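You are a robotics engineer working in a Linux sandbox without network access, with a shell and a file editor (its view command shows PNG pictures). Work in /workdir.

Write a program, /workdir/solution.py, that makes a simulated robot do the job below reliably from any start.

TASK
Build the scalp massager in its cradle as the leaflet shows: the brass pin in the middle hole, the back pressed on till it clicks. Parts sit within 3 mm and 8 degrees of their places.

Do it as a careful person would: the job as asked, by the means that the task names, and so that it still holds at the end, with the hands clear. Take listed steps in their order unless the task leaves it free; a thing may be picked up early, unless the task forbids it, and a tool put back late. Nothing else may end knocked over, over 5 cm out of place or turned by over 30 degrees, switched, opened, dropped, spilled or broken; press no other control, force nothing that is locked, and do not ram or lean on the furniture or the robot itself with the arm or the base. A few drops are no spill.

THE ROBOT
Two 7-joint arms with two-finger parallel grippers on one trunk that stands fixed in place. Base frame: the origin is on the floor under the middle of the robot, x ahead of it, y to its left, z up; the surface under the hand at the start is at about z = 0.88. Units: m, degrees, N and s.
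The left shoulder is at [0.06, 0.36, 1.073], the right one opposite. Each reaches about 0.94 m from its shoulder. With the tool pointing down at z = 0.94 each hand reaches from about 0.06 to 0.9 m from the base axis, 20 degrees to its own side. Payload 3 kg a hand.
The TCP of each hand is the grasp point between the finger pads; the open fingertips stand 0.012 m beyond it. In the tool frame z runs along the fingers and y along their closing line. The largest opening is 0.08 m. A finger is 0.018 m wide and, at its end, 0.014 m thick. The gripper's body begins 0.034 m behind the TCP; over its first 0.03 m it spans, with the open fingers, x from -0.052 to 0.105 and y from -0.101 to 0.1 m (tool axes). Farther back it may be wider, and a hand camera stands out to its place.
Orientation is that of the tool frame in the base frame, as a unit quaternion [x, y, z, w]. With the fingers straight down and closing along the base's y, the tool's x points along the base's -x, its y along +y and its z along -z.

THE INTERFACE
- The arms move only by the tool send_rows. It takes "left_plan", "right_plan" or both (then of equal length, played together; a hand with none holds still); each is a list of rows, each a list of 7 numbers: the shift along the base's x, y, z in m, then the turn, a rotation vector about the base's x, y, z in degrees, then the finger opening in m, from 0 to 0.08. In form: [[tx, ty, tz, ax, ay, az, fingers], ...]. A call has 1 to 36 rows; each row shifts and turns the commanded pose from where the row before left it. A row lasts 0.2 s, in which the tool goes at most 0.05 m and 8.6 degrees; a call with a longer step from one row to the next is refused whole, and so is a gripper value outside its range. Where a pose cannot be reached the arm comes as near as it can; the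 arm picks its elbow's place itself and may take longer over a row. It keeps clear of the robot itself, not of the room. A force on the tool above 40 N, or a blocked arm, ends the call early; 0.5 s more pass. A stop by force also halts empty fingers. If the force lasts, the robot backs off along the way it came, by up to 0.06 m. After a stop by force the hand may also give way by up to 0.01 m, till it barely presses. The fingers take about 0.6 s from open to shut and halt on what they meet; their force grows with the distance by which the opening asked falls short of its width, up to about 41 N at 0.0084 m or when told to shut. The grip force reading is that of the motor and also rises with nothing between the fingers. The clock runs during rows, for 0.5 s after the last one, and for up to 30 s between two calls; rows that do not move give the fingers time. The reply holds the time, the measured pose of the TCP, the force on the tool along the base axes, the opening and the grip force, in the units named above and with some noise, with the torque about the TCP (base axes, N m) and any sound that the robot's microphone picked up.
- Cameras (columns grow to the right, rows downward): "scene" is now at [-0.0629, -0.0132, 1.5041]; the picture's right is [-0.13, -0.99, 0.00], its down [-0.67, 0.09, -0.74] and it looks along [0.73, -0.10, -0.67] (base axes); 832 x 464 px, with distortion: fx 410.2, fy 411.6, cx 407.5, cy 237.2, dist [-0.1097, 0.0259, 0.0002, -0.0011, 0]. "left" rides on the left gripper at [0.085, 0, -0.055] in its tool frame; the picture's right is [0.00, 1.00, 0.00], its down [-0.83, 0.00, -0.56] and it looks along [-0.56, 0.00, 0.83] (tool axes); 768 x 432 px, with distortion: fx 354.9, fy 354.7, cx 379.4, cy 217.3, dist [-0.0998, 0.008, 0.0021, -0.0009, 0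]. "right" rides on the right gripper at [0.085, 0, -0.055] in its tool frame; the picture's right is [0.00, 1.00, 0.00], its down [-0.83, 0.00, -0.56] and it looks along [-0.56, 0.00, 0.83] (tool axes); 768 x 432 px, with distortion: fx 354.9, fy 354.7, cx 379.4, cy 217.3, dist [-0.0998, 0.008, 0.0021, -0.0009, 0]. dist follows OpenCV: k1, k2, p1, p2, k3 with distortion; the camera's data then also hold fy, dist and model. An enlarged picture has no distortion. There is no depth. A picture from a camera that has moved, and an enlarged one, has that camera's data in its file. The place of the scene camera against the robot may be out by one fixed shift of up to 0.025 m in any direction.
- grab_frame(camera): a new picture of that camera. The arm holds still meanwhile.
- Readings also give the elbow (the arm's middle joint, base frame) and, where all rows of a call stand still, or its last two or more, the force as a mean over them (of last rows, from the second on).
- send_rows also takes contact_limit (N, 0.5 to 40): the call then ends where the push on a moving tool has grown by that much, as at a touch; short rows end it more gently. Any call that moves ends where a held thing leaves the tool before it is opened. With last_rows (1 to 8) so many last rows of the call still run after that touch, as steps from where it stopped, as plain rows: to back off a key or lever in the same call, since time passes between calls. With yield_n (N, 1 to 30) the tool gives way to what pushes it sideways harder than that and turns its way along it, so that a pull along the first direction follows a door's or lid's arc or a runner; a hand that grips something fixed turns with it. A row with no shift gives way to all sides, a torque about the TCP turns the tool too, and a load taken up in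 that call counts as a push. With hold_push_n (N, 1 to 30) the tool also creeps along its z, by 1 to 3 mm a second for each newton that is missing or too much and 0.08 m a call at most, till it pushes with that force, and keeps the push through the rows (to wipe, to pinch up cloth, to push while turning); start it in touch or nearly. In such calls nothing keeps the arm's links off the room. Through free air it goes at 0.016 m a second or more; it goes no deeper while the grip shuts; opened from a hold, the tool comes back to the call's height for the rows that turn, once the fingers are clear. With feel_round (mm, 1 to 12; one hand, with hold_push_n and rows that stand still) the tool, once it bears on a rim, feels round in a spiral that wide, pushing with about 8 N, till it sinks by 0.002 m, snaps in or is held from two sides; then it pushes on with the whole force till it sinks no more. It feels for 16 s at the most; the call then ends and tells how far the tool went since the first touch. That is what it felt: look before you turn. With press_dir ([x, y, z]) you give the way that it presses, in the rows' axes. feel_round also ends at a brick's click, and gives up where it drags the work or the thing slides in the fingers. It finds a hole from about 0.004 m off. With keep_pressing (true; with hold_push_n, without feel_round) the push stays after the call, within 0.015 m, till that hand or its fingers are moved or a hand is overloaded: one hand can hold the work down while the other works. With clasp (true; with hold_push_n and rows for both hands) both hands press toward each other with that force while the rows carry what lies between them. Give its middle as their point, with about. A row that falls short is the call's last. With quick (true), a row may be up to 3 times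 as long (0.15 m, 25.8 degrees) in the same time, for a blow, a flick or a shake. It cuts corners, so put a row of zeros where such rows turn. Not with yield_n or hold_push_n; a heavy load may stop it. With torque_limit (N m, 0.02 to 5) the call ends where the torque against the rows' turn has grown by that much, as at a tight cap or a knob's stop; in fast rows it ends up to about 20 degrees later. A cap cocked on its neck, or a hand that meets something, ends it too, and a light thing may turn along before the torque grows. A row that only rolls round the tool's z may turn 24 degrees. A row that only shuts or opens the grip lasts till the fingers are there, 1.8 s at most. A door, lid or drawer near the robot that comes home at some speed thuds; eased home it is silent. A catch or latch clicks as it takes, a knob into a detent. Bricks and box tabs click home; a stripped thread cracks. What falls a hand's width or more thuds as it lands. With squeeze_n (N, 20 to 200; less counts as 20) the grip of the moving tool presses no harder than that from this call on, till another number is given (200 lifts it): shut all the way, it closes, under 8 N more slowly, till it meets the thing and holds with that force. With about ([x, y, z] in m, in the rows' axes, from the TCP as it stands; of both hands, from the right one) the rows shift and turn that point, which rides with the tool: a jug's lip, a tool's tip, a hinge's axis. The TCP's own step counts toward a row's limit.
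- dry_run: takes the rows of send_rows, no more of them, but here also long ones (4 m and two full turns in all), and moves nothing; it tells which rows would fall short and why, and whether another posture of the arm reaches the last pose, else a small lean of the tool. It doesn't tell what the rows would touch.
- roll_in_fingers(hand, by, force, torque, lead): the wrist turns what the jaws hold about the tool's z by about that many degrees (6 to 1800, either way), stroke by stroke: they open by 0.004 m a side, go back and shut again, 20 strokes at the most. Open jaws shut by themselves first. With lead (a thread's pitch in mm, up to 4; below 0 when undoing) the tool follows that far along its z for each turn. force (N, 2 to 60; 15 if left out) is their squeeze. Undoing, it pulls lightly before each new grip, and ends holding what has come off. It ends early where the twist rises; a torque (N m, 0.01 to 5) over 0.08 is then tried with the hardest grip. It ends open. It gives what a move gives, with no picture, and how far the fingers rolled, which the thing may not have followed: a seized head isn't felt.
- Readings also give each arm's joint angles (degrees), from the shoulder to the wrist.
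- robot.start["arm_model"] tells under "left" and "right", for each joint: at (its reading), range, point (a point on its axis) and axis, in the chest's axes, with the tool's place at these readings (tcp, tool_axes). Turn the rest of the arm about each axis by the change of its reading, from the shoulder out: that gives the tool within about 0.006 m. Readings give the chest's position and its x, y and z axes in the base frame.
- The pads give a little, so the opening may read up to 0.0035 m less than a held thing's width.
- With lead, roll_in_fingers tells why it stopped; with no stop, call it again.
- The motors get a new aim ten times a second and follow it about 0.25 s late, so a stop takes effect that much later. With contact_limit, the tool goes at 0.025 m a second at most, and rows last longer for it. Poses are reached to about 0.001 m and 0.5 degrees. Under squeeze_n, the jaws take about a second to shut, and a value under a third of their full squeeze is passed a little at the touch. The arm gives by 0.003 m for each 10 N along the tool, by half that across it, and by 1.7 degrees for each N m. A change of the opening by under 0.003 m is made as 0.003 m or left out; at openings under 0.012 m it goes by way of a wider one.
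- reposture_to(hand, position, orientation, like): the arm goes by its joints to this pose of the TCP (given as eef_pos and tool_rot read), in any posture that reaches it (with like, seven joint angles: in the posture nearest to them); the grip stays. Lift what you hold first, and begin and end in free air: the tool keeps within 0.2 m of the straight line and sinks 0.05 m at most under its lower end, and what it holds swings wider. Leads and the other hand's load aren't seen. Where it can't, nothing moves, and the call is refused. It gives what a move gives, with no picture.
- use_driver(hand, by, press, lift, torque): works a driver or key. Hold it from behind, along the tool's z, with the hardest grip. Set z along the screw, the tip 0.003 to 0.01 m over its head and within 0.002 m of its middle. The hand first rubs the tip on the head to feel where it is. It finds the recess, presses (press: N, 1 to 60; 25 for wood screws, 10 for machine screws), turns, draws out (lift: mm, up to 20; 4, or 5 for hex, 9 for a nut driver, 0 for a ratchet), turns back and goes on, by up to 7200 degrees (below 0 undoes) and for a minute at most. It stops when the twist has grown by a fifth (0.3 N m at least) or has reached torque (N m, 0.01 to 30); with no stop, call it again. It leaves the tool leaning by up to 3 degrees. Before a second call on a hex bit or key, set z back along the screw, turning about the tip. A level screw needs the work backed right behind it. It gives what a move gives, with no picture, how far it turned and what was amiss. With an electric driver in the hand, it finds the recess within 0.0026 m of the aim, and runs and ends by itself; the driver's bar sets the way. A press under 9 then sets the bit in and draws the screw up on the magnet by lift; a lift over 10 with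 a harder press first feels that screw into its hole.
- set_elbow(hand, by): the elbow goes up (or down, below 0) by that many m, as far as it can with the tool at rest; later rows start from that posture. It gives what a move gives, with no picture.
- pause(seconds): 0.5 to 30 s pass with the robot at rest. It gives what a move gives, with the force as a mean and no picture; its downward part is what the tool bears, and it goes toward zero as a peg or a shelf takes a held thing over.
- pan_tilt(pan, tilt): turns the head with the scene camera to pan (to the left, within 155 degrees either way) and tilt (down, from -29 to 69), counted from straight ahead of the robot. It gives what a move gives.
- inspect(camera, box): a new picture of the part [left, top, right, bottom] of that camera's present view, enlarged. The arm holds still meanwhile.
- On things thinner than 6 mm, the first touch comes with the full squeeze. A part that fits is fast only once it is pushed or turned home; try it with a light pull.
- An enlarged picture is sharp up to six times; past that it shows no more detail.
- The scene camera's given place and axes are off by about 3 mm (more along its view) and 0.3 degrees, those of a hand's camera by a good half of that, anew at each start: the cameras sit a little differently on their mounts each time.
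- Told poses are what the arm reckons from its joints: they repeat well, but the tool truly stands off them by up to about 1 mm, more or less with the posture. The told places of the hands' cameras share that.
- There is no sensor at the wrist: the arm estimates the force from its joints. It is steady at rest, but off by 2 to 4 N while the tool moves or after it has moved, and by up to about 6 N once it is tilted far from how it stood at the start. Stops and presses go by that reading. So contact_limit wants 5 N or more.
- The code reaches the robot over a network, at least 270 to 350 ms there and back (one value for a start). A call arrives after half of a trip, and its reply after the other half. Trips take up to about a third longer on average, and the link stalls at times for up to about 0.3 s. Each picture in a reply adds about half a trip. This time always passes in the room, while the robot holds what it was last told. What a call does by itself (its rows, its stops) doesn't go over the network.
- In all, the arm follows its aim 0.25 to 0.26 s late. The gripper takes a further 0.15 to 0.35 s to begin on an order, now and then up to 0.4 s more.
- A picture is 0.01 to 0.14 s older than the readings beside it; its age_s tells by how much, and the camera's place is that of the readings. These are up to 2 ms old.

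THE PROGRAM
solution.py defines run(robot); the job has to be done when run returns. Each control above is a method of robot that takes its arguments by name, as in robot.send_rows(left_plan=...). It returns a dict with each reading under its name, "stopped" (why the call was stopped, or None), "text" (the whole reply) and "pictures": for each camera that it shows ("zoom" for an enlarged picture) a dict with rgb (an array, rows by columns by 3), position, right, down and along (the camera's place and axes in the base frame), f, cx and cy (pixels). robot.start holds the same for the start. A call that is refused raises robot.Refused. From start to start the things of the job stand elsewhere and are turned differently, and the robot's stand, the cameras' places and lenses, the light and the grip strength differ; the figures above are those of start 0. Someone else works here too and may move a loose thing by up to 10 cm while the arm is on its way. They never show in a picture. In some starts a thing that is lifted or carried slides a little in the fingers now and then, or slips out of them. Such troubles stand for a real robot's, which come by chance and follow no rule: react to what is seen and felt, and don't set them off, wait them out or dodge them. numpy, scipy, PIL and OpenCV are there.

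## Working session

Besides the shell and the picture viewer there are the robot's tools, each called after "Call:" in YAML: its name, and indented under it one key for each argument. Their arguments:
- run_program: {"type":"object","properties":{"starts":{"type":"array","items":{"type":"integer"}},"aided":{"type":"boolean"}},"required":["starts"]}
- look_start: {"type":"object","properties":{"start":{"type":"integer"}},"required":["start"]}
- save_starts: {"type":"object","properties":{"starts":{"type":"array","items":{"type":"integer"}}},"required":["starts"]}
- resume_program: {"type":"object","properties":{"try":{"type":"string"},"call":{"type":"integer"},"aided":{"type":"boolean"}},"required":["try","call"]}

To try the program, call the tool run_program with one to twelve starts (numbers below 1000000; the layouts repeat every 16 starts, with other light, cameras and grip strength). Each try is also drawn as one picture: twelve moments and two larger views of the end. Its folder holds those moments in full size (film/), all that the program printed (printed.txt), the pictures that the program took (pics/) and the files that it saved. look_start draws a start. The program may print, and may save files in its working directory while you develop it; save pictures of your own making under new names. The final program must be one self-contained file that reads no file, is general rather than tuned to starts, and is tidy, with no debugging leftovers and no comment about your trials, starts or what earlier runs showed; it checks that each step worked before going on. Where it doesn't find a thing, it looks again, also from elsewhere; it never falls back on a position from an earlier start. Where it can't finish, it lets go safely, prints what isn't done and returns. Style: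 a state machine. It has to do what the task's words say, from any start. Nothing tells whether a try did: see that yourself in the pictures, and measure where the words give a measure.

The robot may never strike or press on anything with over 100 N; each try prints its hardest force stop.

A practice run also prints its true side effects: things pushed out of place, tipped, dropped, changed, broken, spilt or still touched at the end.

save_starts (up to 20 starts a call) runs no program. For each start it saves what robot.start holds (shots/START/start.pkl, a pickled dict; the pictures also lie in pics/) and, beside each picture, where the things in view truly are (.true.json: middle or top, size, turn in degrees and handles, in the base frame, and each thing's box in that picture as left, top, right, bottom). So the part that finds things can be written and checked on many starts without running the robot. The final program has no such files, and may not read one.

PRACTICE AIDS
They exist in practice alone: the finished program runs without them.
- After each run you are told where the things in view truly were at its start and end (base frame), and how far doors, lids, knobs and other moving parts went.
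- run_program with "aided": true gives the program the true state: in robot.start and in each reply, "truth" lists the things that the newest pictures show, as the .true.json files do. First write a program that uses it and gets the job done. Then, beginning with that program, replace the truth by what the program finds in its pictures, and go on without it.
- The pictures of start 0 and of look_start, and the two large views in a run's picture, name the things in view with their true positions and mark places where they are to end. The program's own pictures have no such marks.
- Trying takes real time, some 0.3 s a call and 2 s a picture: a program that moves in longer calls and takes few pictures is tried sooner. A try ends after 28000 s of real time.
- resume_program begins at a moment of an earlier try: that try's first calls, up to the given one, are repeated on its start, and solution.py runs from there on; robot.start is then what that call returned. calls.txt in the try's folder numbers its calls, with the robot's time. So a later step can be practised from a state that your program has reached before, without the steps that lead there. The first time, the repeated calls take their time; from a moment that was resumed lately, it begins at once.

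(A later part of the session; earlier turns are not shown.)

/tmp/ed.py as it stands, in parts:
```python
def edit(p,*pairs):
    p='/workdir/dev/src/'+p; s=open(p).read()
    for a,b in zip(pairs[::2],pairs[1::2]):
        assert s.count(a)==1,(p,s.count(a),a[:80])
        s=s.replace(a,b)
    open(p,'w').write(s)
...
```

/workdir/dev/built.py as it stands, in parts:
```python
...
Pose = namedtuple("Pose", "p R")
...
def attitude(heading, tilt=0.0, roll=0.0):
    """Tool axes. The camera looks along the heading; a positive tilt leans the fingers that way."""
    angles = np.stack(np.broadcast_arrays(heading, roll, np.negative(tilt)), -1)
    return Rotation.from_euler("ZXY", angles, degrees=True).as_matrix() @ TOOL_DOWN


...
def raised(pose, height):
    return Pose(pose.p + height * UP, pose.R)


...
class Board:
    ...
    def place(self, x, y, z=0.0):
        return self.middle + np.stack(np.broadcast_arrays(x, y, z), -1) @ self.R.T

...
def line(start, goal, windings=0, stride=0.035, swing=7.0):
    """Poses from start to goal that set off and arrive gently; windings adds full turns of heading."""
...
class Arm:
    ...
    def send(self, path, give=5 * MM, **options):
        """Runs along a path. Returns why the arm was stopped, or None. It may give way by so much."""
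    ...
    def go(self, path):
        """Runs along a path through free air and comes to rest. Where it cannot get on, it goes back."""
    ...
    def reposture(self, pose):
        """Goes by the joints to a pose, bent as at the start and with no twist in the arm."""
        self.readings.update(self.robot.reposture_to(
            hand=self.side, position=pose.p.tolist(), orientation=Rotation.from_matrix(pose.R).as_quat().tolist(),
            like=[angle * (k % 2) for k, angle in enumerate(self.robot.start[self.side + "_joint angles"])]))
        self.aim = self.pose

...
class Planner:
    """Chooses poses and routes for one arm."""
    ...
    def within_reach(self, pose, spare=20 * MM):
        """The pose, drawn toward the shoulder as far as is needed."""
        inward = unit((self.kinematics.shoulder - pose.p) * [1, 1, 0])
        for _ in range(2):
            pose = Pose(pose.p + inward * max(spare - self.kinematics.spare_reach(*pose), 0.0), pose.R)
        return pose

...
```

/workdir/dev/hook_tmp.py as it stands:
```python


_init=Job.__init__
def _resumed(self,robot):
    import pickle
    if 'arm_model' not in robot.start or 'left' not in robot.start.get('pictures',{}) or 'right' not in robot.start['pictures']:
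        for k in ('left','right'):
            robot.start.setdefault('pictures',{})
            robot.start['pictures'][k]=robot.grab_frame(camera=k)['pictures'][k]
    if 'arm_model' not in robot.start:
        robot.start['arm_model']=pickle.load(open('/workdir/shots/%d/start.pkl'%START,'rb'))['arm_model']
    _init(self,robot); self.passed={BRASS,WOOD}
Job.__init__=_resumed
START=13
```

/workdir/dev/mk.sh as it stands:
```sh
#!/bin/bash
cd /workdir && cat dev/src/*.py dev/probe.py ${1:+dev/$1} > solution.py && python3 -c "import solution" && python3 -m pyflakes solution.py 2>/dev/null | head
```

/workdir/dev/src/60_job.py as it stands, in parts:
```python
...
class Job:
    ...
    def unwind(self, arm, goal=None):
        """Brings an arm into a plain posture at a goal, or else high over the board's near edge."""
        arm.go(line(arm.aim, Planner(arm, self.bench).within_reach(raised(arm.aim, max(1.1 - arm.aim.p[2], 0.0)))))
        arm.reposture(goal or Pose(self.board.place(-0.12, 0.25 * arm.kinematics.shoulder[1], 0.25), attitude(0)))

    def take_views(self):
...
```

```bash
cd /workdir/dev && cat src/00_head.py src/20_hand.py; cat probe.py
```

```text
"""Builds the scalp massager in its cradle: brass pin, six wooden pins, pressure disc, back.

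The parts are found with the hand cameras, by colour first and then by fitting their known shapes
to the edges in the pictures. Every grasp is chosen by checking a model of the hand against the
things around the part. A state machine (class Job) takes the leaflet's steps in their order and
looks at the result of each one before it goes on.
"""
import heapq
import itertools
from collections import namedtuple

import cv2
import numpy as np
from scipy import ndimage
from scipy.spatial import cKDTree
from scipy.spatial.transform import Rotation

MM = 0.001
UP = np.array([0.0, 0.0, 1.0])
TOOL_DOWN = np.diag([-1.0, 1.0, -1.0])
COUNTER_HEIGHT = 0.88

Pose = namedtuple("Pose", "p R")


def LOG(*words, level=1):
    print(*words)


class Setback(Exception):
    """A step did not go as planned; the job looks around and carries on from what it sees."""


# ---------------------------------------------------------------------------------- geometry

def unit(v):
    return v / np.linalg.norm(v, axis=-1, keepdims=True)


def spin(vector):
    return Rotation.from_rotvec(vector).as_matrix()


def spin_of(matrix):
    return Rotation.from_matrix(matrix).as_rotvec()


def yaw(degrees):
    return spin(np.multiply.outer(np.radians(degrees), UP))


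def attitude(heading, tilt=0.0, roll=0.0):
    """Tool axes. The camera looks along the heading; a positive tilt leans the fingers that way."""
    angles = np.stack(np.broadcast_arrays(heading, roll, np.negative(tilt)), -1)
    return Rotation.from_euler("ZXY", angles, degrees=True).as_matrix() @ TOOL_DOWN


def attitude_angles(R):
    heading, roll, pitch = Rotation.from_matrix(R @ TOOL_DOWN).as_euler("ZXY", degrees=True)
    return np.array([heading, -pitch, roll])


def turn_onto(a, b):
    """The shortest rotation that takes the direction a to the direction b."""
    normal = np.cross(a, b)
    sine = np.linalg.norm(normal)
    if sine < 1e-9:
        normal, sine = unit(np.cross(a, [0.6, 0.8, 0.0])), 1.0
        return spin(normal * (np.pi if a @ b < 0 else 0.0))
    return spin(normal / sine * np.arctan2(sine, a @ b))


def angle_between(a, b):
    return np.degrees(np.arccos(np.clip(a @ b, -1.0, 1.0)))


def direction(heading, elevation=0.0):
    h, e = np.broadcast_arrays(np.radians(heading), np.radians(elevation))
    return np.stack([np.cos(h) * np.cos(e), np.sin(h) * np.cos(e), np.sin(e)], -1)


def heading_of(v):
    return np.degrees(np.arctan2(v[1], v[0]))


def combinations(*values):
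    """One array per argument; together they hold every combination of the values."""
    return [grid.ravel() for grid in np.meshgrid(*values, indexing="ij")]


def beads(corners):
    """Points along the chain of lines through some corners; the argument may hold many chains."""
    return np.linspace(corners[..., :-1, :], corners[..., 1:, :], 12, axis=-2).reshape(*corners.shape[:-2], -1, 3)


def likeness_of_turns(many, one):
    """The cosine of the angle between each of many rotations and another."""
    return (np.einsum("...ij,ij", many, one) - 1) / 2


def alike(many, one, distance, degrees):
    """Which of many poses lie within a distance and an angle of another."""
    return ((np.linalg.norm(many.p - one.p, axis=-1) < distance)
            & (likeness_of_turns(many.R, one.R) > np.cos(np.radians(degrees))))


def raised(pose, height):
    return Pose(pose.p + height * UP, pose.R)


# ---------------------------------------------------------------------------------- the hand

CAMERA_PLACE = np.array([0.085, 0.0, -0.055])
CAMERA_LOOK = unit(np.array([-0.5625, 0.0, 0.8268]))
CAMERA_AXES = np.array([[0.0, 1.0, 0.0], np.cross(CAMERA_LOOK, [0.0, 1.0, 0.0]), CAMERA_LOOK])
PAD_HALF_WIDTH = 9 * MM
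PAD_END = 12 * MM


def block(first, second):
    """The eight corners of a tapered block between two rectangles (x0, x1, y0, y1, z), in mm."""
    return np.array([[[(x, y, z) for y in (y0, y1)] for x in (x0, x1)]
                     for x0, x1, y0, y1, z in (first, second)], float) * MM


def block_skin(corners, spacing):
    spans = [np.linalg.norm(np.diff(corners, axis=k), axis=-1).max() for k in range(3)]
    shares = combinations(*(np.linspace(0, 1, int(span / spacing) + 2) for span in spans))
    shares = np.array(shares)[:, np.isin(shares, (0.0, 1.0)).any(0)]
    return np.einsum("in,jn,kn,ijkl->nl", *(np.stack([1 - s, s]) for s in shares), corners)


FINGER_BLOCKS = [block((-9, 9, 0, 14, 12), (-9, 9, 0, 14, -5)),
                 block((-9, 9, 6, 14.5, -5), (-10, 10, 16, 25.5, -23)),
                 block((-10, 10, 10, 25.5, -23), (-10.5, 10.5, 10, 25.5, -35))]
PALM_BLOCKS = [block((-16, 16, -96, 96, -34), (-18.5, 18.5, -105, 105, -48)),
               block((-18.5, 18.5, -105, 105, -48), (-26, 26, -105, 105, -100)),
               block((-52, -20, -16, 16, -43), (-52, -20, -16, 16, -81)),
               block((89, 93, -13, 13, -46), (72, 109, -13, 13, -64)),
               block((72, 109, -13, 13, -64), (80, 96, -13, 13, -83)),
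               block((74, 80, -6, 6, -64), (22, 36, -6, 6, -93)),
               block((-45, 45, -45, 45, -100), (-60, 60, -60, 60, -150))]


class HandPoints:
    """Points on the hand, for checking it against the things around."""

    def __init__(self, finger_spacings, palm_spacings):
        finger = np.vstack([block_skin(b, s * MM) for b, s in zip(FINGER_BLOCKS, finger_spacings)])
        palm = np.vstack([block_skin(b, s * MM) for b, s in zip(PALM_BLOCKS, palm_spacings)])
        self.points = np.vstack([finger, finger * [1, -1, 1], palm])
        self.side = np.repeat([0.5, -0.5, 0.0], [len(finger), len(finger), len(palm)])

    def placed(self, p, R, opening):
        """The points in the room; the arguments may hold many poses."""
        points = self.points @ np.swapaxes(R, -1, -2) + p[..., None, :]
        return points + np.multiply.outer(opening, self.side)[..., None] * R[..., None, :, 1]


FINE_HAND = HandPoints((2.2, 3, 4), (4, 14, 5, 5, 8, 8, 30))
ROUGH_HAND = HandPoints((7.5, 15, 30), (15, 300, 20, 30, 60, 60, 300))


class Kinematics:
    """The arm's joints, and the posture that it takes when it follows a path of the tool."""
    ELBOW, WRIST = 3, 5

    def __init__(self, model, chest):
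        self.rest = np.radians(model["at"])
        self.limits = np.radians(model["range"])
        self.pivots = np.array(model["point"]) + chest
        self.axes = unit(np.array(model["axis"], float))
        tool_axes = Rotation.from_matrix(np.transpose(model["tool_axes"])).as_matrix()
        self.tool = Pose(np.array(model["tcp"]) + chest, tool_axes)
        self.shoulder = self.pivots[0]
        to_tool = (self.tool.p - self.pivots[self.WRIST]) @ self.tool.R
        self.tool_length, self.tool_offset = to_tool[2], np.hypot(*to_tool[:2])
        self.length = sum(np.linalg.norm(self.pivots[self.ELBOW] - self.pivots[k]) for k in (0, self.WRIST))

    def forward(self, joints):
        R, shift = np.eye(3), np.zeros(3)
        pivots, axes = np.empty((7, 3)), np.empty((7, 3))
        for i, turn in enumerate(spin(self.axes * (joints - self.rest)[:, None])):
            pivots[i], axes[i] = R @ self.pivots[i] + shift, R @ self.axes[i]
            R = R @ turn
            shift = pivots[i] - R @ self.pivots[i]
        return Pose(R @ self.tool.p + shift, R @ self.tool.R), pivots, axes

    def spare_reach(self, p, R):
        """How much farther the wrist could be from the shoulder; the arguments may hold many poses."""
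        offset = p - self.tool_length * R[..., 2] - self.shoulder
        along = (offset * R[..., 2]).sum(-1)
        across = np.sqrt(np.maximum((offset ** 2).sum(-1) - along ** 2, 0))
        return self.length - np.hypot(along, across - self.tool_offset)

    def spare_turn(self, joints):
        """How many degrees each joint is from its nearer stop."""
        return np.degrees(np.minimum(joints - self.limits[:, 0], self.limits[:, 1] - joints))

    def swivel(self, joints):
        """How far the elbow stands off the upright plane through the shoulder and the wrist."""
        pivots = self.forward(joints)[1] - self.shoulder
        return abs(pivots[self.ELBOW] @ unit(np.cross(UP, pivots[self.WRIST])))

    def follow(self, joints, path):
        """The joint angles at a path's end and the places of joints and tool along it; None if it is out of reach."""
        places = []
        least = np.minimum(self.spare_turn(joints) - 1.0, 4.0)
        for goal in path:
            before = joints
            for _ in range(6):
                tool, pivots, axes = self.forward(joints)
                error = np.append(goal.p - tool.p, spin_of(goal.R @ tool.R.T))
                if np.abs(error).max() < 1.5 * MM:
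                    break
                J = np.vstack([np.cross(axes, tool.p - pivots).T, axes.T])
                joints = joints + J.T @ np.linalg.solve(J @ J.T + 1e-5 * np.eye(6), error)
            else:
                return None
            if (self.spare_turn(joints) < least).any() or np.abs(joints - before).max() > np.radians(28):
                return None
            places.append([*pivots, tool.p])
        return joints, np.array(places)


def line(start, goal, windings=0, stride=0.035, swing=7.0):
    """Poses from start to goal that set off and arrive gently; windings adds full turns of heading."""
    first, last = attitude_angles(start.R), attitude_angles(goal.R)
    change = last - first
    change[0] = (change[0] + 180) % 360 - 180 + 360 * windings
    turning = np.hypot(abs(change[0]) + 0.5 * abs(change[2]), abs(change[1]) + 0.5 * abs(change[2]))
    steps = max(np.linalg.norm(goal.p - start.p) / stride, turning / swing)
    if steps < 0.1:
        return [goal]
    count = int(steps) + 3
    speeds = np.minimum(np.minimum(np.arange(count) + 1, count - np.arange(count)), 3.0)
    speeds = np.append(speeds, 1.0) if count < 4 else np.insert(speeds, count // 2, 3.0)
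    shares = np.cumsum(speeds) / speeds.sum()
    turns = attitude(*(first + np.outer(shares, change)).T)
    return [Pose(start.p + s * (goal.p - start.p), R) for s, R in zip(shares, turns)]


def in_short_steps(start, path):
    """The path with poses put in where a step would be too long for a row."""
    poses = []
    for before, after in zip([start, *path], path):
        shift, turn = after.p - before.p, spin_of(after.R @ before.R.T)
        count = int(max(np.linalg.norm(shift) / 0.048, np.degrees(np.linalg.norm(turn)) / 8.3)) + 1
        poses += [Pose(before.p + shift * k / count, spin(turn * k / count) @ before.R) for k in range(1, count + 1)]
    return poses


class Arm:
    """One arm: what it was last told, what it reads, and its hand camera."""
    ROWS_PER_CALL = 36
    SHORT = "it fell short of its goal"

    def __init__(self, robot, side, readings):
        self.robot, self.side, self.readings = robot, side, readings
        self.kinematics = Kinematics(robot.start["arm_model"][side], robot.start["chest position"])
        self.lens = robot.start["pictures"][side]
        self.camera_error = np.zeros((2, 3))
        self.board_colour = np.zeros(3, np.float32)
        self.aim = self.pose
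        self.opening = min(self.width, 0.08)
        self.heard = ""

    @property
    def pose(self):
        return Pose(np.array(self.readings[self.side + "_eef_pos"], float),
                    Rotation.from_quat(self.readings[self.side + "_tool_rot"]).as_matrix())

    @property
    def joints(self):
        return np.radians(self.readings[self.side + "_joint angles"])

    @property
    def width(self):
        return self.readings[self.side + "_grip_width"]

    @property
    def force(self):
        return np.array(self.readings[self.side + "_ft_force"], float)

    def send(self, path, give=5 * MM, **options):
        """Runs along a path. Returns why the arm was stopped, or None. It may give way by so much."""
        path = in_short_steps(self.aim, path)
        for first in range(0, len(path), self.ROWS_PER_CALL):
            rows = []
            for pose in path[first:first + self.ROWS_PER_CALL]:
                turn = np.degrees(spin_of(pose.R @ self.aim.R.T))
                rows.append([float(v) for v in (*(pose.p - self.aim.p), *turn, self.opening)])
                self.aim = pose
            reply = self.robot.send_rows(**{self.side + "_plan": rows}, **options)
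            self.readings.update(reply)
            self.heard += str(reply.get("heard") or "")
            if reply["stopped"] or not alike(self.pose, self.aim, give, 4.0):
                self.aim = self.pose
                return reply["stopped"] or self.SHORT
        return None

    def go(self, path):
        """Runs along a path through free air and comes to rest. Where it cannot get on, it goes back."""
        path = [self.aim, *path]
        stop = self.send([*path[1:], path[-1]])
        if stop == self.SHORT:
            p, R = (np.array(each) for each in zip(*path))
            reached = (np.linalg.norm(p - self.aim.p, axis=1) - 0.2 * likeness_of_turns(R, self.aim.R)).argmin()
            self.send(path[:max(reached, 1)][::-1])
        if stop:
            raise Setback(f"the {self.side} arm was stopped on its way ({stop})")
        LOG('      rest', np.round((self.pose.p - self.aim.p) / MM, 1), np.round(np.degrees(spin_of(self.pose.R @ self.aim.R.T)), 1), level=2)
        self.aim = self.pose

    def creep(self, goal, stride, limit):
        """Goes straight up or down to a goal and stops at a touch. Returns how much of the way is left."""
        height = self.aim.p[2] - goal.p[2]
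        path = [raised(goal, rest) for rest in np.linspace(height, 0.0, int(abs(height) / stride) + 2)]
        return np.linalg.norm(self.pose.p - goal.p) if self.send([*path, goal], contact_limit=limit) else 0.0

    def lower(self, goal, careful):
        """Goes down to a goal; before the careful last stretch it makes up for how far it has strayed."""
        left = self.creep(raised(goal, careful), 4 * MM, limit=7.0)
        if left > 0:
            return left + careful
        self.aim = self.pose
        return self.creep(goal, 1.5 * MM, limit=6.0)

    def lift(self, goal):
        return self.creep(goal, 4 * MM, limit=15.0)

    def raise_elbow(self):
        """Brings an elbow that has wandered sideways back to the top."""
        if self.kinematics.swivel(self.joints) > 45 * MM:
            self.readings.update(self.robot.set_elbow(hand=self.side, by=0.3))
            self.aim = self.pose

    def settle(self):
        """Waits till the fingers have come to rest."""
        self.readings.update(self.robot.pause(seconds=1.0))

    def holds(self, held):
        low, high = grip_widths(held)
        return low < self.width < high

    @property
    def is_empty(self):
        return self.width < 2.5 * MM

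    def set_fingers(self, opening, **options):
        self.opening = float(np.clip(opening, 0.0, 0.08))
        self.send([self.aim], give=10 * MM, **options)

    def reposture(self, pose):
        """Goes by the joints to a pose, bent as at the start and with no twist in the arm."""
        self.readings.update(self.robot.reposture_to(
            hand=self.side, position=pose.p.tolist(), orientation=Rotation.from_matrix(pose.R).as_quat().tolist(),
            like=[angle * (k % 2) for k, angle in enumerate(self.robot.start[self.side + "_joint angles"])]))
        self.aim = self.pose

    def picture(self, points=None):
        """A picture of the hand camera; with points, enlarged so that it just holds them."""
        if points is None:
            return View(self.robot.grab_frame(camera=self.side)["pictures"][self.side], self)
        right, down, along = CAMERA_AXES @ self.pose.R.T
        whole = View(dict(self.lens, position=self.pose.p + self.pose.R @ CAMERA_PLACE,
                          right=right, down=down, along=along), self)
        pixels = whole.project(points)
        size = np.array(whole.size, float)
        low, high = np.clip(pixels.min(0), 0, size), np.clip(pixels.max(0), 0, size)
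        half = size / 2 * np.clip(((high - low) / size).max(), 0.18, 1.0)
        middle = np.clip((low + high) / 2, half, size - half)
        box = [int(v) for v in (*(middle - half), *(middle + half))]
        return View(self.robot.inspect(camera=self.side, box=box)["pictures"]["zoom"], self)




_run = run
def run(robot):
    """development wrapper: logs go to a file, the truth is only compared with"""
    import pickle, traceback, time, builtins
    global LOG, PROBE
    np.set_printoptions(suppress=True, linewidth=200)
    f=open('log.txt','w'); f2=open('detail.txt','w'); last={}
    def LOG(*w,level=1):
        if level==1: builtins.print(round(last.get('t',0),1),last.get('n',0),*w,file=f,flush=True)
        builtins.print(round(last.get('t',0),1),last.get('n',0),*w,file=f2,flush=True)
    class Tap:
        start=robot.start; Refused=robot.Refused
        def __getattr__(s,n):
            def g(**k):
                r=getattr(robot,n)(**k); last['n']=last.get('n',0)+1; last['t']=r.get('t',last.get('t',0))
                rows=k.get('left_plan') or k.get('right_plan') or []
                LOG('  CALL',n,len(rows),{a:b for a,b in k.items() if 'plan' not in a},' | '.join(l[:200] for l in r.get('text','').splitlines() if not l.startswith(('chest','head pan','right_' if 'left_plan' in k else 'left_' if 'right_plan' in k or k.get('hand')=='right' else 'right_','truth'))),level=2)
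                if r.get('stopped') or r.get('heard'): LOG('   !!',(r.get('stopped') or '')[:75],r.get('heard'))
                if r.get('truth'): last['truth']=r['truth']
                return r
            return g
    tap=Tap()
    def PROBE(job,placed,seat):
        if 'truth' not in last: return
        tap.grab_frame(camera=job.arm.side); T=last['truth']
        t=min([x for x in T if x['name'].endswith(placed.shape.name)],key=lambda x:np.linalg.norm(x['centre']-placed.middle),default=None)
        h=[x for x in T if x['name']=='massager head']
        if t and h: LOG('   TRUE part-est',np.round((t['centre']-placed.middle)/MM,1),'tilt',t['tilt'],'head-est',np.round((h[0]['centre']-job.bench.head.middle)/MM,1),h[0]['yaw'],'est part-seat',np.round((placed.foot-seat.foot)/MM,1))
    globals()['print']=lambda *a,**k: (builtins.print(*a,**k), None if k else LOG('PRINT',*a))
    choose=Job.choose
    def logged(self):
        a=self.arms
        try: pickle.dump(dict(board=(self.board.middle,self.board.heading),head=(self.bench.head.foot,self.bench.head.axis),heading=self.bench.heading,
                parts=[(p.shape.name,p.foot,p.axis) for p in self.bench.parts],clutter=self.bench.clutter.field.astype(np.float32),side=self.arm.side,
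                readings={k:v for k,v in self.arm.readings.items() if k.startswith(('left','right'))},model=robot.start['arm_model'],chest=robot.start['chest position']),open('state%03d.pkl'%last.get('n',0),'wb'))
        except Exception as e: LOG('dump failed',e)
        t0=time.process_time(); r=choose(self); LOG('   cpu',round(time.process_time()-t0,1),level=2); return r
    logged.__name__='choose'; Job.choose=logged
    try: _run(tap)
    except Exception:
        LOG(traceback.format_exc()); raise
```

View /workdir/runs/028_start333/film.png

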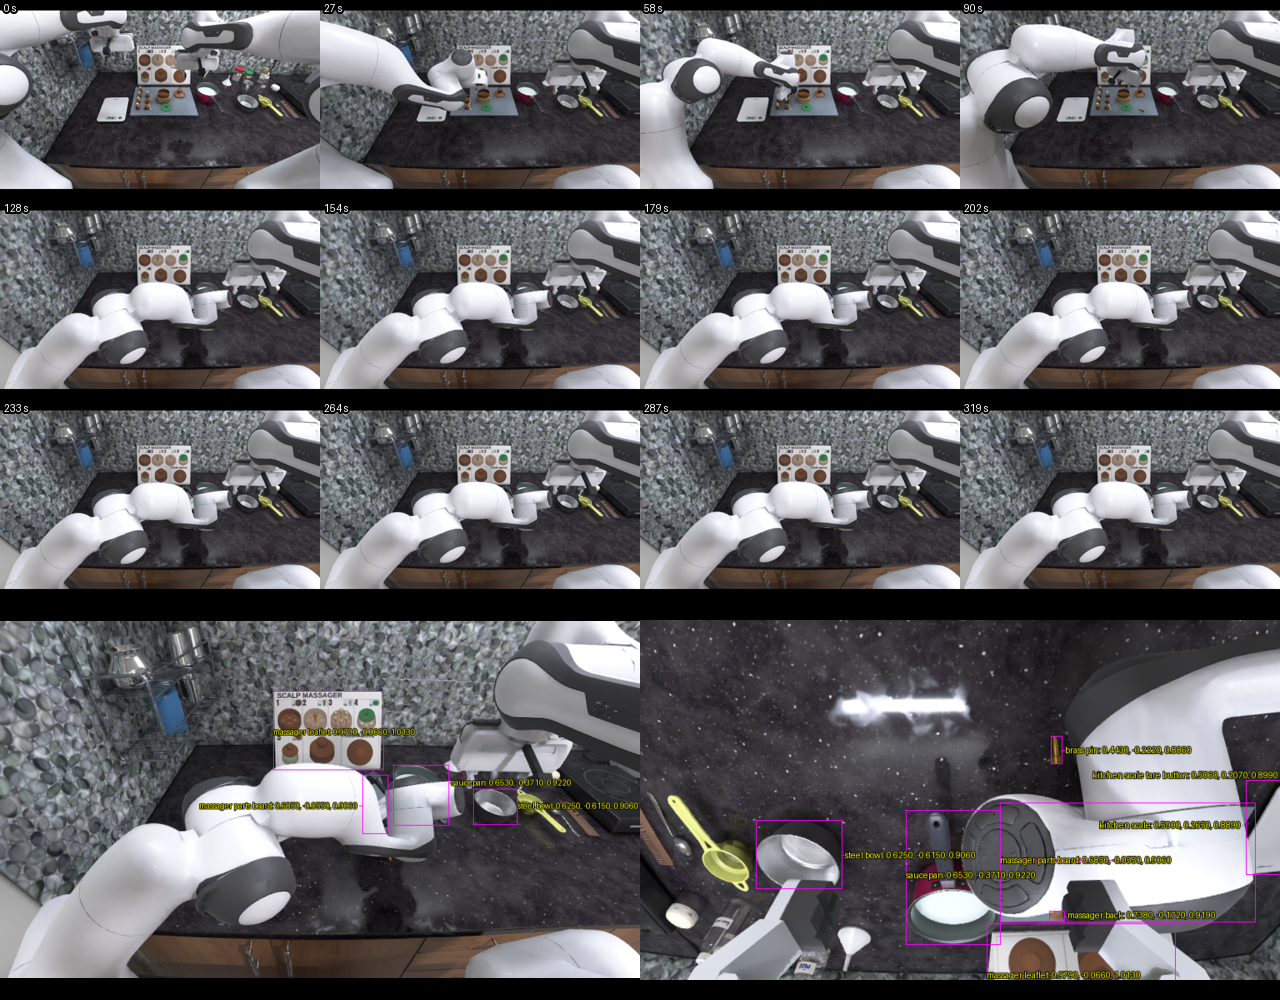

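```bash
cd /workdir/runs/028_start333; sed -n 7,8p detail.txt | cut -c1-1200; cd ../027_start333; ls; tail -20 log.txt | cut -c1-200; cat calls.txt | tail -8
```

```text
158.5 5   CALL send_rows 9 {} t: 158.5 | left_eef_pos: [0.5597, -0.1744, 1.0513] | left_tool_rot: [0.83, 0.35, 0.402, -0.168] | left_ft_force: [0.3, -0.5, 0.7] | left_wrist_torque: [0.18, -0.23, 0.02] | left_grip_width: 0.025 | left_finger_force: 0.0 | left_joint angles: [67.3, 45.3, -13.4, 62.9, -40.6, 87.3, -70.2] | left_elbow: [0.186, 0.1079, 1.2381] | left hand out of reach, approached as far as the arm can: row 6 (row 6: the arm would meet the other arm; short by 0.024 m and 0.0 degrees) | left joints allow a turn about the tool's z of: [140.0, -190.0]
160.3 6   CALL send_rows 5 {} t: 160.3 | left_eef_pos: [0.5611, -0.1739, 0.9534] | left_tool_rot: [0.829, 0.35, 0.402, -0.169] | left_ft_force: [0.3, 0.5, 0.9] | left_wrist_torque: [0.23, -0.35, 0.08] | left_grip_width: 0.025 | left_finger_force: 0.0 | left_joint angles: [66.4, 50.5, -12.5, 67.2, -41.1, 80.4, -63.4] | left_elbow: [0.1951, 0.0971, 1.212] | left joints allow a turn about the tool's z of: [150.0, -210.0]
calls.txt
film
film.png
printed.txt
solution.py
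118 352.3 s grab_frame
119 355.1 s send_rows
120 355.5 s grab_frame
121 380.2 s send_rows
122 380.5 s dry_run
123 380.9 s dry_run
124 381.3 s dry_run
125 381.7 s dry_runtail: cannot open 'log.txt' for reading: No such file or directory
```

```bash
cd /workdir/dev && cat src/50_plan.py
```

```text
# ---------------------------------------------------------------------------------- planning

HOVER = 45 * MM
AMPLE = 4.5 * MM
SAFE_TIP = 70
HEADINGS = np.arange(0, 360, 22.5)

# The tool, the wrist and the elbow of an arm that waits, from its shoulder; and the room that the other one leaves it.
PARKED = np.array([(0.30, 0.0, 0.13), (0.28, 0.0, 0.33), (-0.17, 0.0, 0.28)])
BETWEEN_ARMS = 0.19

Options = namedtuple("Options", "p R opening merit")
Move = namedtuple("Move", "pose opening clearance path joints")
Handle = namedtuple("Handle", "height width sideways depths tilts gaps")

PIN_HANDLE = Handle(-5, 14, (-5, 0, 5), (4.5, 8), np.arange(-50, 51, 6.25), (6, 11))
HANDLES = {BRASS: PIN_HANDLE, WOOD: PIN_HANDLE,
           DISC: Handle(-6, 11.6, (0,), (5, 8, 10), np.arange(-30, 31, 5), (12,)),
           BACK: Handle(-10, 36, (0,), (3,), np.arange(-30, 31, 5), (16,))}
RIGHTING_HANDLES = {DISC: Handle(-16.5, 70, (-4, 0, 4), (4, 7), np.arange(-175, 181, 5), (9.5,)),
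                    BACK: Handle(-10, 36, (-4, 0, 4), (3, 7), np.arange(-120, 121, 5), (8, 16))}

# Where the pads may meet a pin, in mm: how far from its top, how far toward the top from the pads' middle,
# the pin's width there, and how much less sure such a hold is.
PIN_SPOTS = np.array([(5, 0, 14, 0.0), (5, 4, 14, 0.1), (5, -4, 14, 0.1), (5, 7, 14, 0.6), (5, -7, 14, 0.6),
                      (5, 9, 14, 1.2), (5, -9, 14, 1.2), (16, 4.5, 9, 0.5), (18, 8, 9, 0.9), (24, 8, 9, 1.8),
                      (31, 8, 9, 2.8), (37, 8, 9, 3.8)])


def options_at(points, R, in_tool, opening, merit):
    """Poses that have the points at the given places in the tool's frame."""
    p = points - np.einsum("nij,nj->ni", R, np.stack(np.broadcast_arrays(*in_tool), -1) * np.ones((len(R), 1)))
    return Options(p, R, opening * np.ones(len(R)), merit * np.ones(len(R)))


def only(options, keep):
    return Options(*(field[keep] for field in options))


def worth(clearance):
    """What a clearance counts for: the first two millimetres most, and nothing beyond what is ample."""
    return np.minimum(clearance, AMPLE) + np.minimum(clearance, 2 * MM)


def handle_grasps(part, handles=HANDLES):
    """Grasps on a pin's head or a knob, from which the part can be set down upright."""
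    handle = handles[part.shape]
    heading, tilt, x, z, gap = combinations(np.arange(0, 360, 7.5), handle.tilts, handle.sideways,
                                            handle.depths, handle.gaps)
    R = turn_onto(UP, part.axis) @ attitude(heading + heading_of(part.axis), tilt)
    stays_toppled = np.abs(tilt) > 135 - RIGHTING_SLOPES[part.shape] if part.is_toppled else 0.0
    merit = -(0.08 * np.abs(x) + 0.15 * z + 0.012 * np.abs(tilt) + 4.0 * stays_toppled + 2.0 * np.abs(R[:, 2, 1])) * MM
    return options_at(part.at(part.shape.length + handle.height * MM), R, (x * MM, 0.0, z * MM),
                      (handle.width + gap) * MM, merit)


def cross_grasps(pin):
    """Grasps across a pin, with the fingertips just past its axis or as far down as the surface under it allows."""
    steep = abs(pin.axis[2]) > 0.8
    spots = PIN_SPOTS[PIN_SPOTS[:, 0] * MM < pin.shape.length - 5 * MM]
    flip, skew, tilt, spot, y, deep, gap = combinations(
        (0, 180), (0, 30, 60, 90, 120, 150) if steep else (0, -8, 8, -16, 16, -25, 25), (0, -12, 12, -24, 24, -36),
        range(len(spots)), (0, -1.5, 1.5), (0, 0.5, 1), (5, 9))
    from_top, lead, width, unsure = spots[spot].T
    points, R = pin.at(pin.shape.length - from_top * MM), attitude(heading_of(pin.axis) + flip + skew, tilt)
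    x, skew = lead * np.sign(R[:, :, 0] @ pin.axis) * (not steep), np.abs(skew) * (not steep)
    room = (points[:, 2] - pin.skin()[:, 2].min()) / MM - 1.5 - R[:, 2, 0] * x - 9 * np.abs(R[:, 2, 0])
    z = np.clip(12 + deep * room / R[:, 2, 2], 4.0, 10.2)
    opening = (14 if steep else width) + 2 * (9 + np.abs(x)) * np.tan(np.radians(skew)) + gap
    merit = -(unsure + 0.2 * np.abs(y) + 0.1 * z + 0.7 * np.maximum(z - 7.5, 0) + 0.01 * np.abs(tilt)
              + skew * (0.11 + 0.03 * np.maximum(-lead - 3, 0)))
    return options_at(points, R, (x * MM, y * MM, z * MM), opening * MM, merit * MM)


def end_grasps(pin):
    """Grasps on the two ends of a lying pin."""
    length = pin.shape.length / MM
    flip, skew, tilt, x, y, gap = combinations((90, 270), (0, -5, 5, -10, 10, -15, 15), (0, -8, 8, -16, 16),
                                               np.arange(-6, 6.1, 1.5), (0, -1.5, 1.5), (6, 10))
    off_middle = np.abs(x) + length / 2 * np.sin(np.radians(np.abs(skew)))
    merit = -(3.5 + 0.1 * off_middle + 0.4 * np.maximum(off_middle - 3, 0) + 0.2 * np.abs(y) + 0.02 * np.abs(tilt))
    options = options_at(pin.middle, attitude(heading_of(pin.axis) + flip + skew, tilt), (x * MM, y * MM, 7.7 * MM),
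                         (length + gap) * MM, merit * MM)
    return only(options, (off_middle < 9) & (abs(pin.axis[2]) < 0.3))


def carrying_grasps(part):
    """Grasps that serve to move a part to a roomier place, or to right one that has toppled."""
    if part.shape not in PINS:
        return handle_grasps(part, RIGHTING_HANDLES if part.is_toppled else HANDLES)
    return Options(*(np.concatenate(pair) for pair in zip(cross_grasps(part), end_grasps(part))))


def sure_grasps(part):
    """The carrying grasps that hold deep and square."""
    options = carrying_grasps(part)
    return only(options, options.merit > -2.8 * MM)


def wall_grasps(head):
    """Grasps on the head's wall, leaning so far that the hand can tip the head over from there."""
    heading, side, tilt, depth = combinations(np.arange(0, 360, 10), (-1, 1), (-53, -47), (11, 14, 17))
    R = attitude(heading, tilt)
    corner = (PAD_END - 2 * MM) * np.abs(R[:, 2, 2]) + PAD_HALF_WIDTH * np.abs(R[:, 2, 0])
    points = head.top + (HEAD.radius - 2.5 * MM) * side[:, None] * R[:, :, 1] + np.outer(corner - depth * MM, UP)
    return options_at(points, R, (0.0, 0.0, 2 * MM), 16 * MM, (0.3 * depth - 0.1 * tilt) * MM)


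def shutting_freely(options, part, others):
    """Those grasps in which the fingertips meet nothing else on their way in to the part."""
    width = np.where(np.abs(options.R[:, :, 1] @ part.axis) > 0.8, part.shape.length, 11 * MM)[:, None]
    x, share, side = combinations((-8 * MM, 0.0, 8 * MM), np.linspace(0, 1, 6), (-0.5, 0.5))
    y = side * (width + share * (options.opening[:, None] - width))
    tips = np.stack(np.broadcast_arrays(x, y, PAD_END), -1) @ np.swapaxes(options.R, 1, 2) + options.p[:, None]
    return only(options, distance_to(others, tips, 0.0).min(1) > -0.5 * MM)


def aligned(pose, planned, seen):
    """The pose that puts a part that is held as seen where it would be if it were held as planned."""
    target = planned.out_of(pose)
    R = turn_onto(pose.R @ seen.axis, target.axis) @ pose.R
    return Pose(target.foot - R @ seen.foot, R)


def as_gripped(part, pose):
    """The part in the tool's frame once the pads have centred it and squared it up."""
    held = part.into(pose)
    lengthwise = abs(held.axis[1]) > 0.8
    axis = unit(held.axis * ([0, 1, 0] if lengthwise else [1, 0, 1]))
    height = np.clip(([0, 0, 6 * MM] - held.foot) @ held.axis, 0, part.shape.length)
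    height = part.shape.length / 2 if lengthwise else height
    return Body(part.shape, held.at(height) * [1, 0, 1] - height * axis, axis)


def grip_widths(held):
    """The least and the most that the fingers can read on a part that they hold."""
    if held.shape is HEAD:
        return 3 * MM, 8 * MM
    if held.shape is DISC and np.linalg.norm(held.at(DISC_PLATE / 2) - [0, 0, 5.5 * MM]) < 7 * MM:
        return 2 * DISC.radius - 6 * MM, 2 * DISC.radius + 2 * MM
    if abs(held.axis[1]) > 0.8:
        return held.shape.length - 4 * MM, held.shape.length + 2 * MM
    width = HANDLES[held.shape].width * MM
    return (5.5 * MM if held.shape in PINS else width - 3 * MM), width + 1.5 * MM


class Planner:
    """Chooses poses and routes for one arm."""

    def __init__(self, arm, bench):
        self.arm, self.kinematics, self.bench = arm, arm.kinematics, bench
        self.other_arm = cKDTree(beads(PARKED) + self.kinematics.shoulder * [1, -1, 1])

    def within_reach(self, pose, spare=20 * MM):
        """The pose, drawn toward the shoulder as far as is needed."""
        inward = unit((self.kinematics.shoulder - pose.p) * [1, 1, 0])
        for _ in range(2):
            pose = Pose(pose.p + inward * max(spare - self.kinematics.spare_reach(*pose), 0.0), pose.R)
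        return pose

    def route(self, joints, start, goal, held=None, then=()):
        """A path up, over all things and down to the goal, with the joints at its end; or None."""
        top = COUNTER_HEIGHT + 0.15 if self.bench is None else self.bench.top

        def aloft(pose):
            below = pose.p[2] - ROUGH_HAND.placed(*pose, 0.08)[:, 2].min()
            if held is not None:
                below = max(below, np.linalg.norm(held.skin(10 * MM), axis=1).max())
            return raised(pose, max(top + 18 * MM + below - pose.p[2], 0.0))

        first, last = self.within_reach(aloft(start)), self.within_reach(aloft(goal))
        for windings in (0, -1, 1):
            across = [self.within_reach(pose) for pose in line(first, last, windings)]
            swept = np.vstack([ROUGH_HAND.placed(*pose, 0.08) for pose in across])
            if self.bench and self.bench.leaflet.distance(swept).min() < 0:
                continue
            path = line(start, first) + across + line(last, goal)
            followed = self.kinematics.follow(joints, path + list(then))
            if followed is not None and self.stays_inside(followed[1]):
                return path, followed[0]
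        return None

    def stays_inside(self, places):
        """Whether the arm keeps clear of the other one, and of the walls that may stand beside the board."""
        shoulder = self.kinematics.shoulder
        outward = np.sign(shoulder[1]) * (places[:, Kinematics.ELBOW, 1] - shoulder[1])
        gaps = self.other_arm.query(beads(places[:, Kinematics.ELBOW:]))[0].min(1)
        if outward.max() > max(outward[0] + 5 * MM, 35 * MM) or gaps.min() < min(gaps[0] - 5 * MM, BETWEEN_ARMS):
            return False
        if self.bench is None:
            return True
        x, y, _ = self.bench.board.local(places[:, Kinematics.WRIST]).T
        return not ((x > -BOARD_HALF[0] - 0.07) & (np.abs(y) > BOARD_HALF[1] + 0.15)).any()

    def ranked(self, options, things, least):
        """The options that the hand fits into with the least clearance or more, best first."""
        spare = np.minimum(*(self.kinematics.spare_reach(options.p + lift * UP, options.R) for lift in (0.0, HOVER)))
        usable = np.flatnonzero((spare > 4 * MM) & (options.R[:, 2, 2] < -0.58))
        merit = options.merit + 0.04 * np.minimum(spare, 50 * MM)
        bound = np.full(len(merit), -1.0)
        for batch in np.array_split(usable, len(usable) // 500 + 1):
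            points = ROUGH_HAND.placed(options.p[batch], options.R[batch], options.opening[batch])
            bound[batch] = self.bench.clearance(points, things)
            low = points[..., 2] < self.bench.board.counter + 0.1
            merit[batch] -= 1.5 * MM * (low & (self.bench.clutter.beside(points) < 5 * MM)).any(-1)
        promise = worth(bound) + merit
        order = [i for i in np.argsort(-promise) if bound[i] >= least][:1200]
        waiting = []
        for batch in (order[first:first + 12] for first in range(0, len(order), 12)):
            while waiting and -waiting[0][0] > promise[batch[0]] - 0.3 * MM:
                yield heapq.heappop(waiting)[1:]
            points = FINE_HAND.placed(options.p[batch], options.R[batch], options.opening[batch])
            gaps = np.minimum(*(self.bench.clearance(points + lift * UP, things) for lift in (0.0, 12 * MM)))
            for i, gap in zip(batch, gaps):
                if gap >= least:
                    heapq.heappush(waiting, (-worth(gap) - merit[i], i, gap))
        yield from (entry[1:] for entry in sorted(waiting))

    def moves(self, joints, start, options, things, least, held=None, tries=14):
        """The best options that the arm can get to in a sound posture; each path ends above its pose."""
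        tried = []
        for i, gap in self.ranked(options, things, least):
            pose = Pose(options.p[i], options.R[i])
            if alike(Pose(options.p[tried], options.R[tried]), pose, 55 * MM, 14).any():
                continue
            tried.append(i)
            found = self.route(joints, start, raised(pose, HOVER), held, then=line(raised(pose, HOVER), pose))
            if found and self.is_sound(found[1]):
                yield Move(pose, options.opening[i], gap, *found)
            if len(tried) == tries:
                return

    def is_sound(self, joints):
        """Whether the wrist is well bent and high enough, and every joint well clear of its stops."""
        wrist = self.kinematics.forward(joints)[1][Kinematics.WRIST]
        return (abs(joints[Kinematics.WRIST]) > np.radians(15) and wrist[2] > self.bench.board.counter + 0.13
                and self.kinematics.spare_turn(joints).min() > 14)

    def setting(self, joints, start, held, without=None):
        """The move that sets a held part into a free seat, or None. A part yet to be taken needs more room."""
        seats = self.bench.free_seats(held.shape, without)
        if not seats:
            return None
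        is_pin = held.shape in PINS
        seat, heading, depth = combinations(range(len(seats)), np.arange(0, 360, 10), (8, 5.5, 3) if is_pin else (0,))
        feet = np.array([each.foot for each in seats])[seat]
        if is_pin:
            feet = feet + np.outer(held.shape.length - PIN_HEAD - depth * MM, self.bench.head.axis)
        R = yaw(heading) @ turn_onto(TOOL_DOWN @ held.axis, UP) @ TOOL_DOWN
        options = options_at(feet, R, held.foot, (HANDLES[held.shape].width + 8) * MM,
                             (0.3 * depth + 0.2 * likeness_of_turns(R, start.R)) * MM)
        least = (1.2 if without is None else 2.2) * MM
        return next(self.moves(joints, start, options, self.bench.things(without), least, held), None)

    def laying(self, joints, start, held, without=None):
        """The move that lays a held part on the board, if possible so that it can be set in from there; or None."""
        moves = self.layings(joints, start, held, without)
        first = next(moves, None)
        if first is None or without is not None:
            return first
        for move in itertools.chain([first], moves):
            laid = self.bench.board.lay(held.out_of(move.pose))
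            after = Planner(self.arm, self.bench.with_part(laid))
            grasps, then = (sure_grasps, after.laying) if laid.is_toppled else (handle_grasps, after.setting)
            if after.grasp(move.joints, move.pose, laid, grasps(laid), then, 3.5 * MM):
                return move
        return first

    def layings(self, joints, start, held, without):
        """Moves that lay a held part on a roomy bit of the board, the most promising first."""
        bench, board = self.bench, self.bench.board
        things = bench.things(without)
        tilts = np.arange(-48, 41 if held.shape in PINS else 53, 2.0)
        slopes = np.degrees(np.arcsin(np.clip((attitude(0, tilts) @ held.axis)[:, 2], -1, 1)))
        best_slope = LYING_SLOPES[held.shape] if held.shape in PINS else 90
        tilt = tilts[(np.abs(slopes - best_slope) + 0.2 * np.abs(tilts)).argmin()]
        opening = grip_widths(held)[1] + 6 * MM
        skin = held.skin(6 * MM)
        lowest = min((skin @ attitude(0, tilt).T)[:, 2].min() - 0.7 * MM,
                     ROUGH_HAND.placed(np.zeros(3), attitude(0, tilt), opening)[:, 2].min() - 1.2 * MM)
        x, y, heading = combinations(np.arange(-120, 61, 20) * MM, np.arange(-120, 121, 20) * MM, HEADINGS)
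        R = attitude(heading, tilt)
        p = board.place(x, y, -lowest)
        room = bench.clearance(skin @ np.swapaxes(R, 1, 2) + p[:, None] + 4 * MM * UP, things)
        room[board.outside(p + R @ held.middle) > -held.shape.length / 2 - 6 * MM] = -1.0
        merit = 0.3 * room - 0.004 * np.hypot(x + 0.08, y)
        if held.shape in PINS:
            again = attitude(np.degrees(np.arctan2(*(R @ held.axis).T[1::-1])), -45)
            head = p + R @ held.at(held.shape.length - PIN_HEAD / 2)
            points = ROUGH_HAND.placed(head + 6 * MM * UP, again, np.full(len(R), 0.03))
            suited = np.array([self.suits(Pose(*pose)) for pose in zip(head, again)])
            merit += bench.clearance(points, things) + 3 * MM * suited
        keep = room > 6 * MM
        options = Options(p[keep], R[keep], np.full(keep.sum(), opening), merit[keep])
        return self.moves(joints, start, options, things, 2 * MM, held, tries=24)

    def emptying(self, joints, start, angle):
        """The move that takes the head by its wall, and the path from above it that tips it over; or None."""
        grasps = self.moves(joints, start, wall_grasps(self.bench.head), self.bench.things(), 1 * MM, tries=24)
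        for move in itertools.islice(grasps, 8):
            path = self.tipping(move.joints, move.pose, angle)
            if path is not None:
                return move, path
        return None

    def tipping(self, joints, grasp, angle):
        """A path that carries the head low over a roomy bit of the board and there tips it by an angle; or None."""
        bench, held = self.bench, self.bench.head.into(grasp)
        points = np.vstack([ROUGH_HAND.placed(np.zeros(3), np.eye(3), 6 * MM), held.skin(6 * MM),
                            [seat.into(grasp).foot for seat in bench.seats(WOOD)]])
        x, y, heading = combinations(np.arange(-130, 61, 20) * MM, np.arange(-160, 61, 20) * MM, HEADINGS)
        turns = [attitude(heading, attitude_angles(grasp.R)[1] + each) for each in (SAFE_TIP, angle)]
        lowest = min((points @ R[0].T)[:, 2].min() for R in turns)
        p = bench.board.place(x, y, 14 * MM - lowest) - (turns[1] @ held.top) * [1, 1, 0]
        gap = np.min([bench.clearance(points @ np.swapaxes(R, 1, 2) + p[:, None], bench.things()) for R in turns], 0)
        room = np.min([np.linalg.norm((bench.board.place(x, y) - body.middle)[:, :2], axis=1) - body.shape.radius
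                       for body in bench.bodies()] + [-2 * bench.board.outside(bench.board.place(x, y))], 0)
        options = only(Options(p, turns[0], np.full(len(p), 6 * MM), 0.1 * room), gap > 8 * MM)
        for move in self.moves(joints, raised(grasp, HOVER), options, bench.things(), 4 * MM, held, tries=24):
            tipped = attitude(*attitude_angles(move.pose.R) + [0, angle - SAFE_TIP, 0])
            tip = line(move.pose, Pose(move.pose.p, tipped), swing=3)
            followed = self.kinematics.follow(move.joints, tip)
            if followed and self.is_sound(followed[0]) and self.stays_inside(followed[1]):
                return move.path + line(move.path[-1], move.pose) + tip
        return None

    def suits(self, pose):
        """From 0 to 1, how well a pose that leans its fingers sideways suits the arm."""
        lean = unit(pose.R[:2, 2])
        outward = unit((pose.p - self.kinematics.shoulder)[:2])
        heading = attitude_angles(pose.R)[0] * np.sign(self.kinematics.shoulder[1])
        return float(-0.3 < lean @ outward < 0.6 and heading < 30 and self.kinematics.spare_reach(*pose) > 30 * MM)

    def grasp(self, joints, start, part, options, then, least, failed=()):
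        """The best grasp after which the move 'then' can be made, or None. Grasps like failed ones come last."""
        options.merit[:] += 0.1 * MM * likeness_of_turns(options.R, start.R)
        for pose in failed:
            options.merit[alike(options, pose, 8 * MM, 11)] -= 3 * MM
        others = self.bench.bodies(without=part)
        options = shutting_freely(options, part, others)
        room = min(distance_to(others, part.skin()).min(), 0.0) - 1.5 * MM
        for move in itertools.islice(self.moves(joints, start, options, self.bench.things(), least, tries=24), 8):
            held = as_gripped(part, move.pose)
            comes_free = distance_to(others, held.out_of(move.pose).skin()).min() > room
            if comes_free and then(move.joints, move.pose, held, part):
                return move
        return None
```

```bash
cd /workdir/dev && cat ed.py && python3 - <<'E'
from ed import *
edit('src/60_job.py','''        arm.go(line(arm.aim, Planner(arm, self.bench).within_reach(raised(arm.aim, max(1.1 - arm.aim.p[2], 0.0)))))
        arm.reposture(goal or Pose(self.board.place(-0.12, 0.25 * arm.kinematics.shoulder[1], 0.25), attitude(0)))
''','''        own_side = 0.25 * arm.kinematics.shoulder[1]
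        high = Planner(arm, self.bench).within_reach(raised(arm.aim, max(1.1 - arm.aim.p[2], 0.0)))
        if arm.send(line(arm.aim, high)):
            arm.go(line(arm.aim, Pose(high.p + [0.0, own_side, 0.0], high.R)))
        arm.reposture(goal or Pose(self.board.place(-0.12, own_side, 0.25), attitude(0)))
''')
E
grep -n "def unwind" -A9 src/60_job.py; ./mk.sh hook_tmp.py
```

```text
def edit(p,*pairs):
    p='/workdir/dev/src/'+p; s=open(p).read()
    for a,b in zip(pairs[::2],pairs[1::2]):
        assert s.count(a)==1,(p,s.count(a),a[:80])
        s=s.replace(a,b)
    open(p,'w').write(s)
def between(p,a,b,new):
    p='/workdir/dev/src/'+p; s=open(p).read()
    assert s.count(a)==1,(p,s.count(a),a); i=s.index(a); j=s.index(b,i+1) if b else len(s)
    open(p,'w').write(s[:i]+new+s[j:])
74:    def unwind(self, arm, goal=None):
75-        """Brings an arm into a plain posture at a goal, or else high over the board's near edge."""
76-        arm.go(line(arm.aim, Planner(arm, self.bench).within_reach(raised(arm.aim, max(1.1 - arm.aim.p[2], 0.0)))))
77-        arm.reposture(goal or Pose(self.board.place(-0.12, 0.25 * arm.kinematics.shoulder[1], 0.25), attitude(0)))
78-
79-    def take_views(self):
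80-        """Pictures of the board from several sides; in doubt more of them, and some of where the trouble was."""
81-        arm, views = self.arm, []
82-        mirror = np.sign(arm.kinematics.shoulder[1])
83-        cameras = [Pose(self.board.place(x, mirror * y, z), attitude(self.board.heading + mirror * heading, tilt))Traceback (most recent call last):
  File "<stdin>", line 2, in <module>
  File "/workdir/dev/ed.py", line 2, in edit
    p='/workdir/dev/src/'+p; s=open(p).read()
                               ~~~~^^^
FileNotFoundError: [Errno 2] No such file or directory: '/workdir/dev/src/src/60_job.py'
```

```bash
cd /workdir/dev && python3 - <<'E'
from ed import *
edit('60_job.py','''        arm.go(line(arm.aim, Planner(arm, self.bench).within_reach(raised(arm.aim, max(1.1 - arm.aim.p[2], 0.0)))))
        arm.reposture(goal or Pose(self.board.place(-0.12, 0.25 * arm.kinematics.shoulder[1], 0.25), attitude(0)))
''','''        own_side = 0.25 * arm.kinematics.shoulder[1]
        high = Planner(arm, self.bench).within_reach(raised(arm.aim, max(1.1 - arm.aim.p[2], 0.0)))
        if arm.send(line(arm.aim, high)):
            arm.go(line(arm.aim, Pose(high.p + [0.0, own_side, 0.0], high.R)))
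        arm.reposture(goal or Pose(self.board.place(-0.12, own_side, 0.25), attitude(0)))
''')
E
grep -n "def unwind" -A9 src/60_job.py; ./mk.sh hook_tmp.py
```

```text
74:    def unwind(self, arm, goal=None):
75-        """Brings an arm into a plain posture at a goal, or else high over the board's near edge."""
76-        own_side = 0.25 * arm.kinematics.shoulder[1]
77-        high = Planner(arm, self.bench).within_reach(raised(arm.aim, max(1.1 - arm.aim.p[2], 0.0)))
78-        if arm.send(line(arm.aim, high)):
79-            arm.go(line(arm.aim, Pose(high.p + [0.0, own_side, 0.0], high.R)))
80-        arm.reposture(goal or Pose(self.board.place(-0.12, own_side, 0.25), attitude(0)))
81-
82-    def take_views(self):
83-        """Pictures of the board from several sides; in doubt more of them, and some of where the trouble was."""
```

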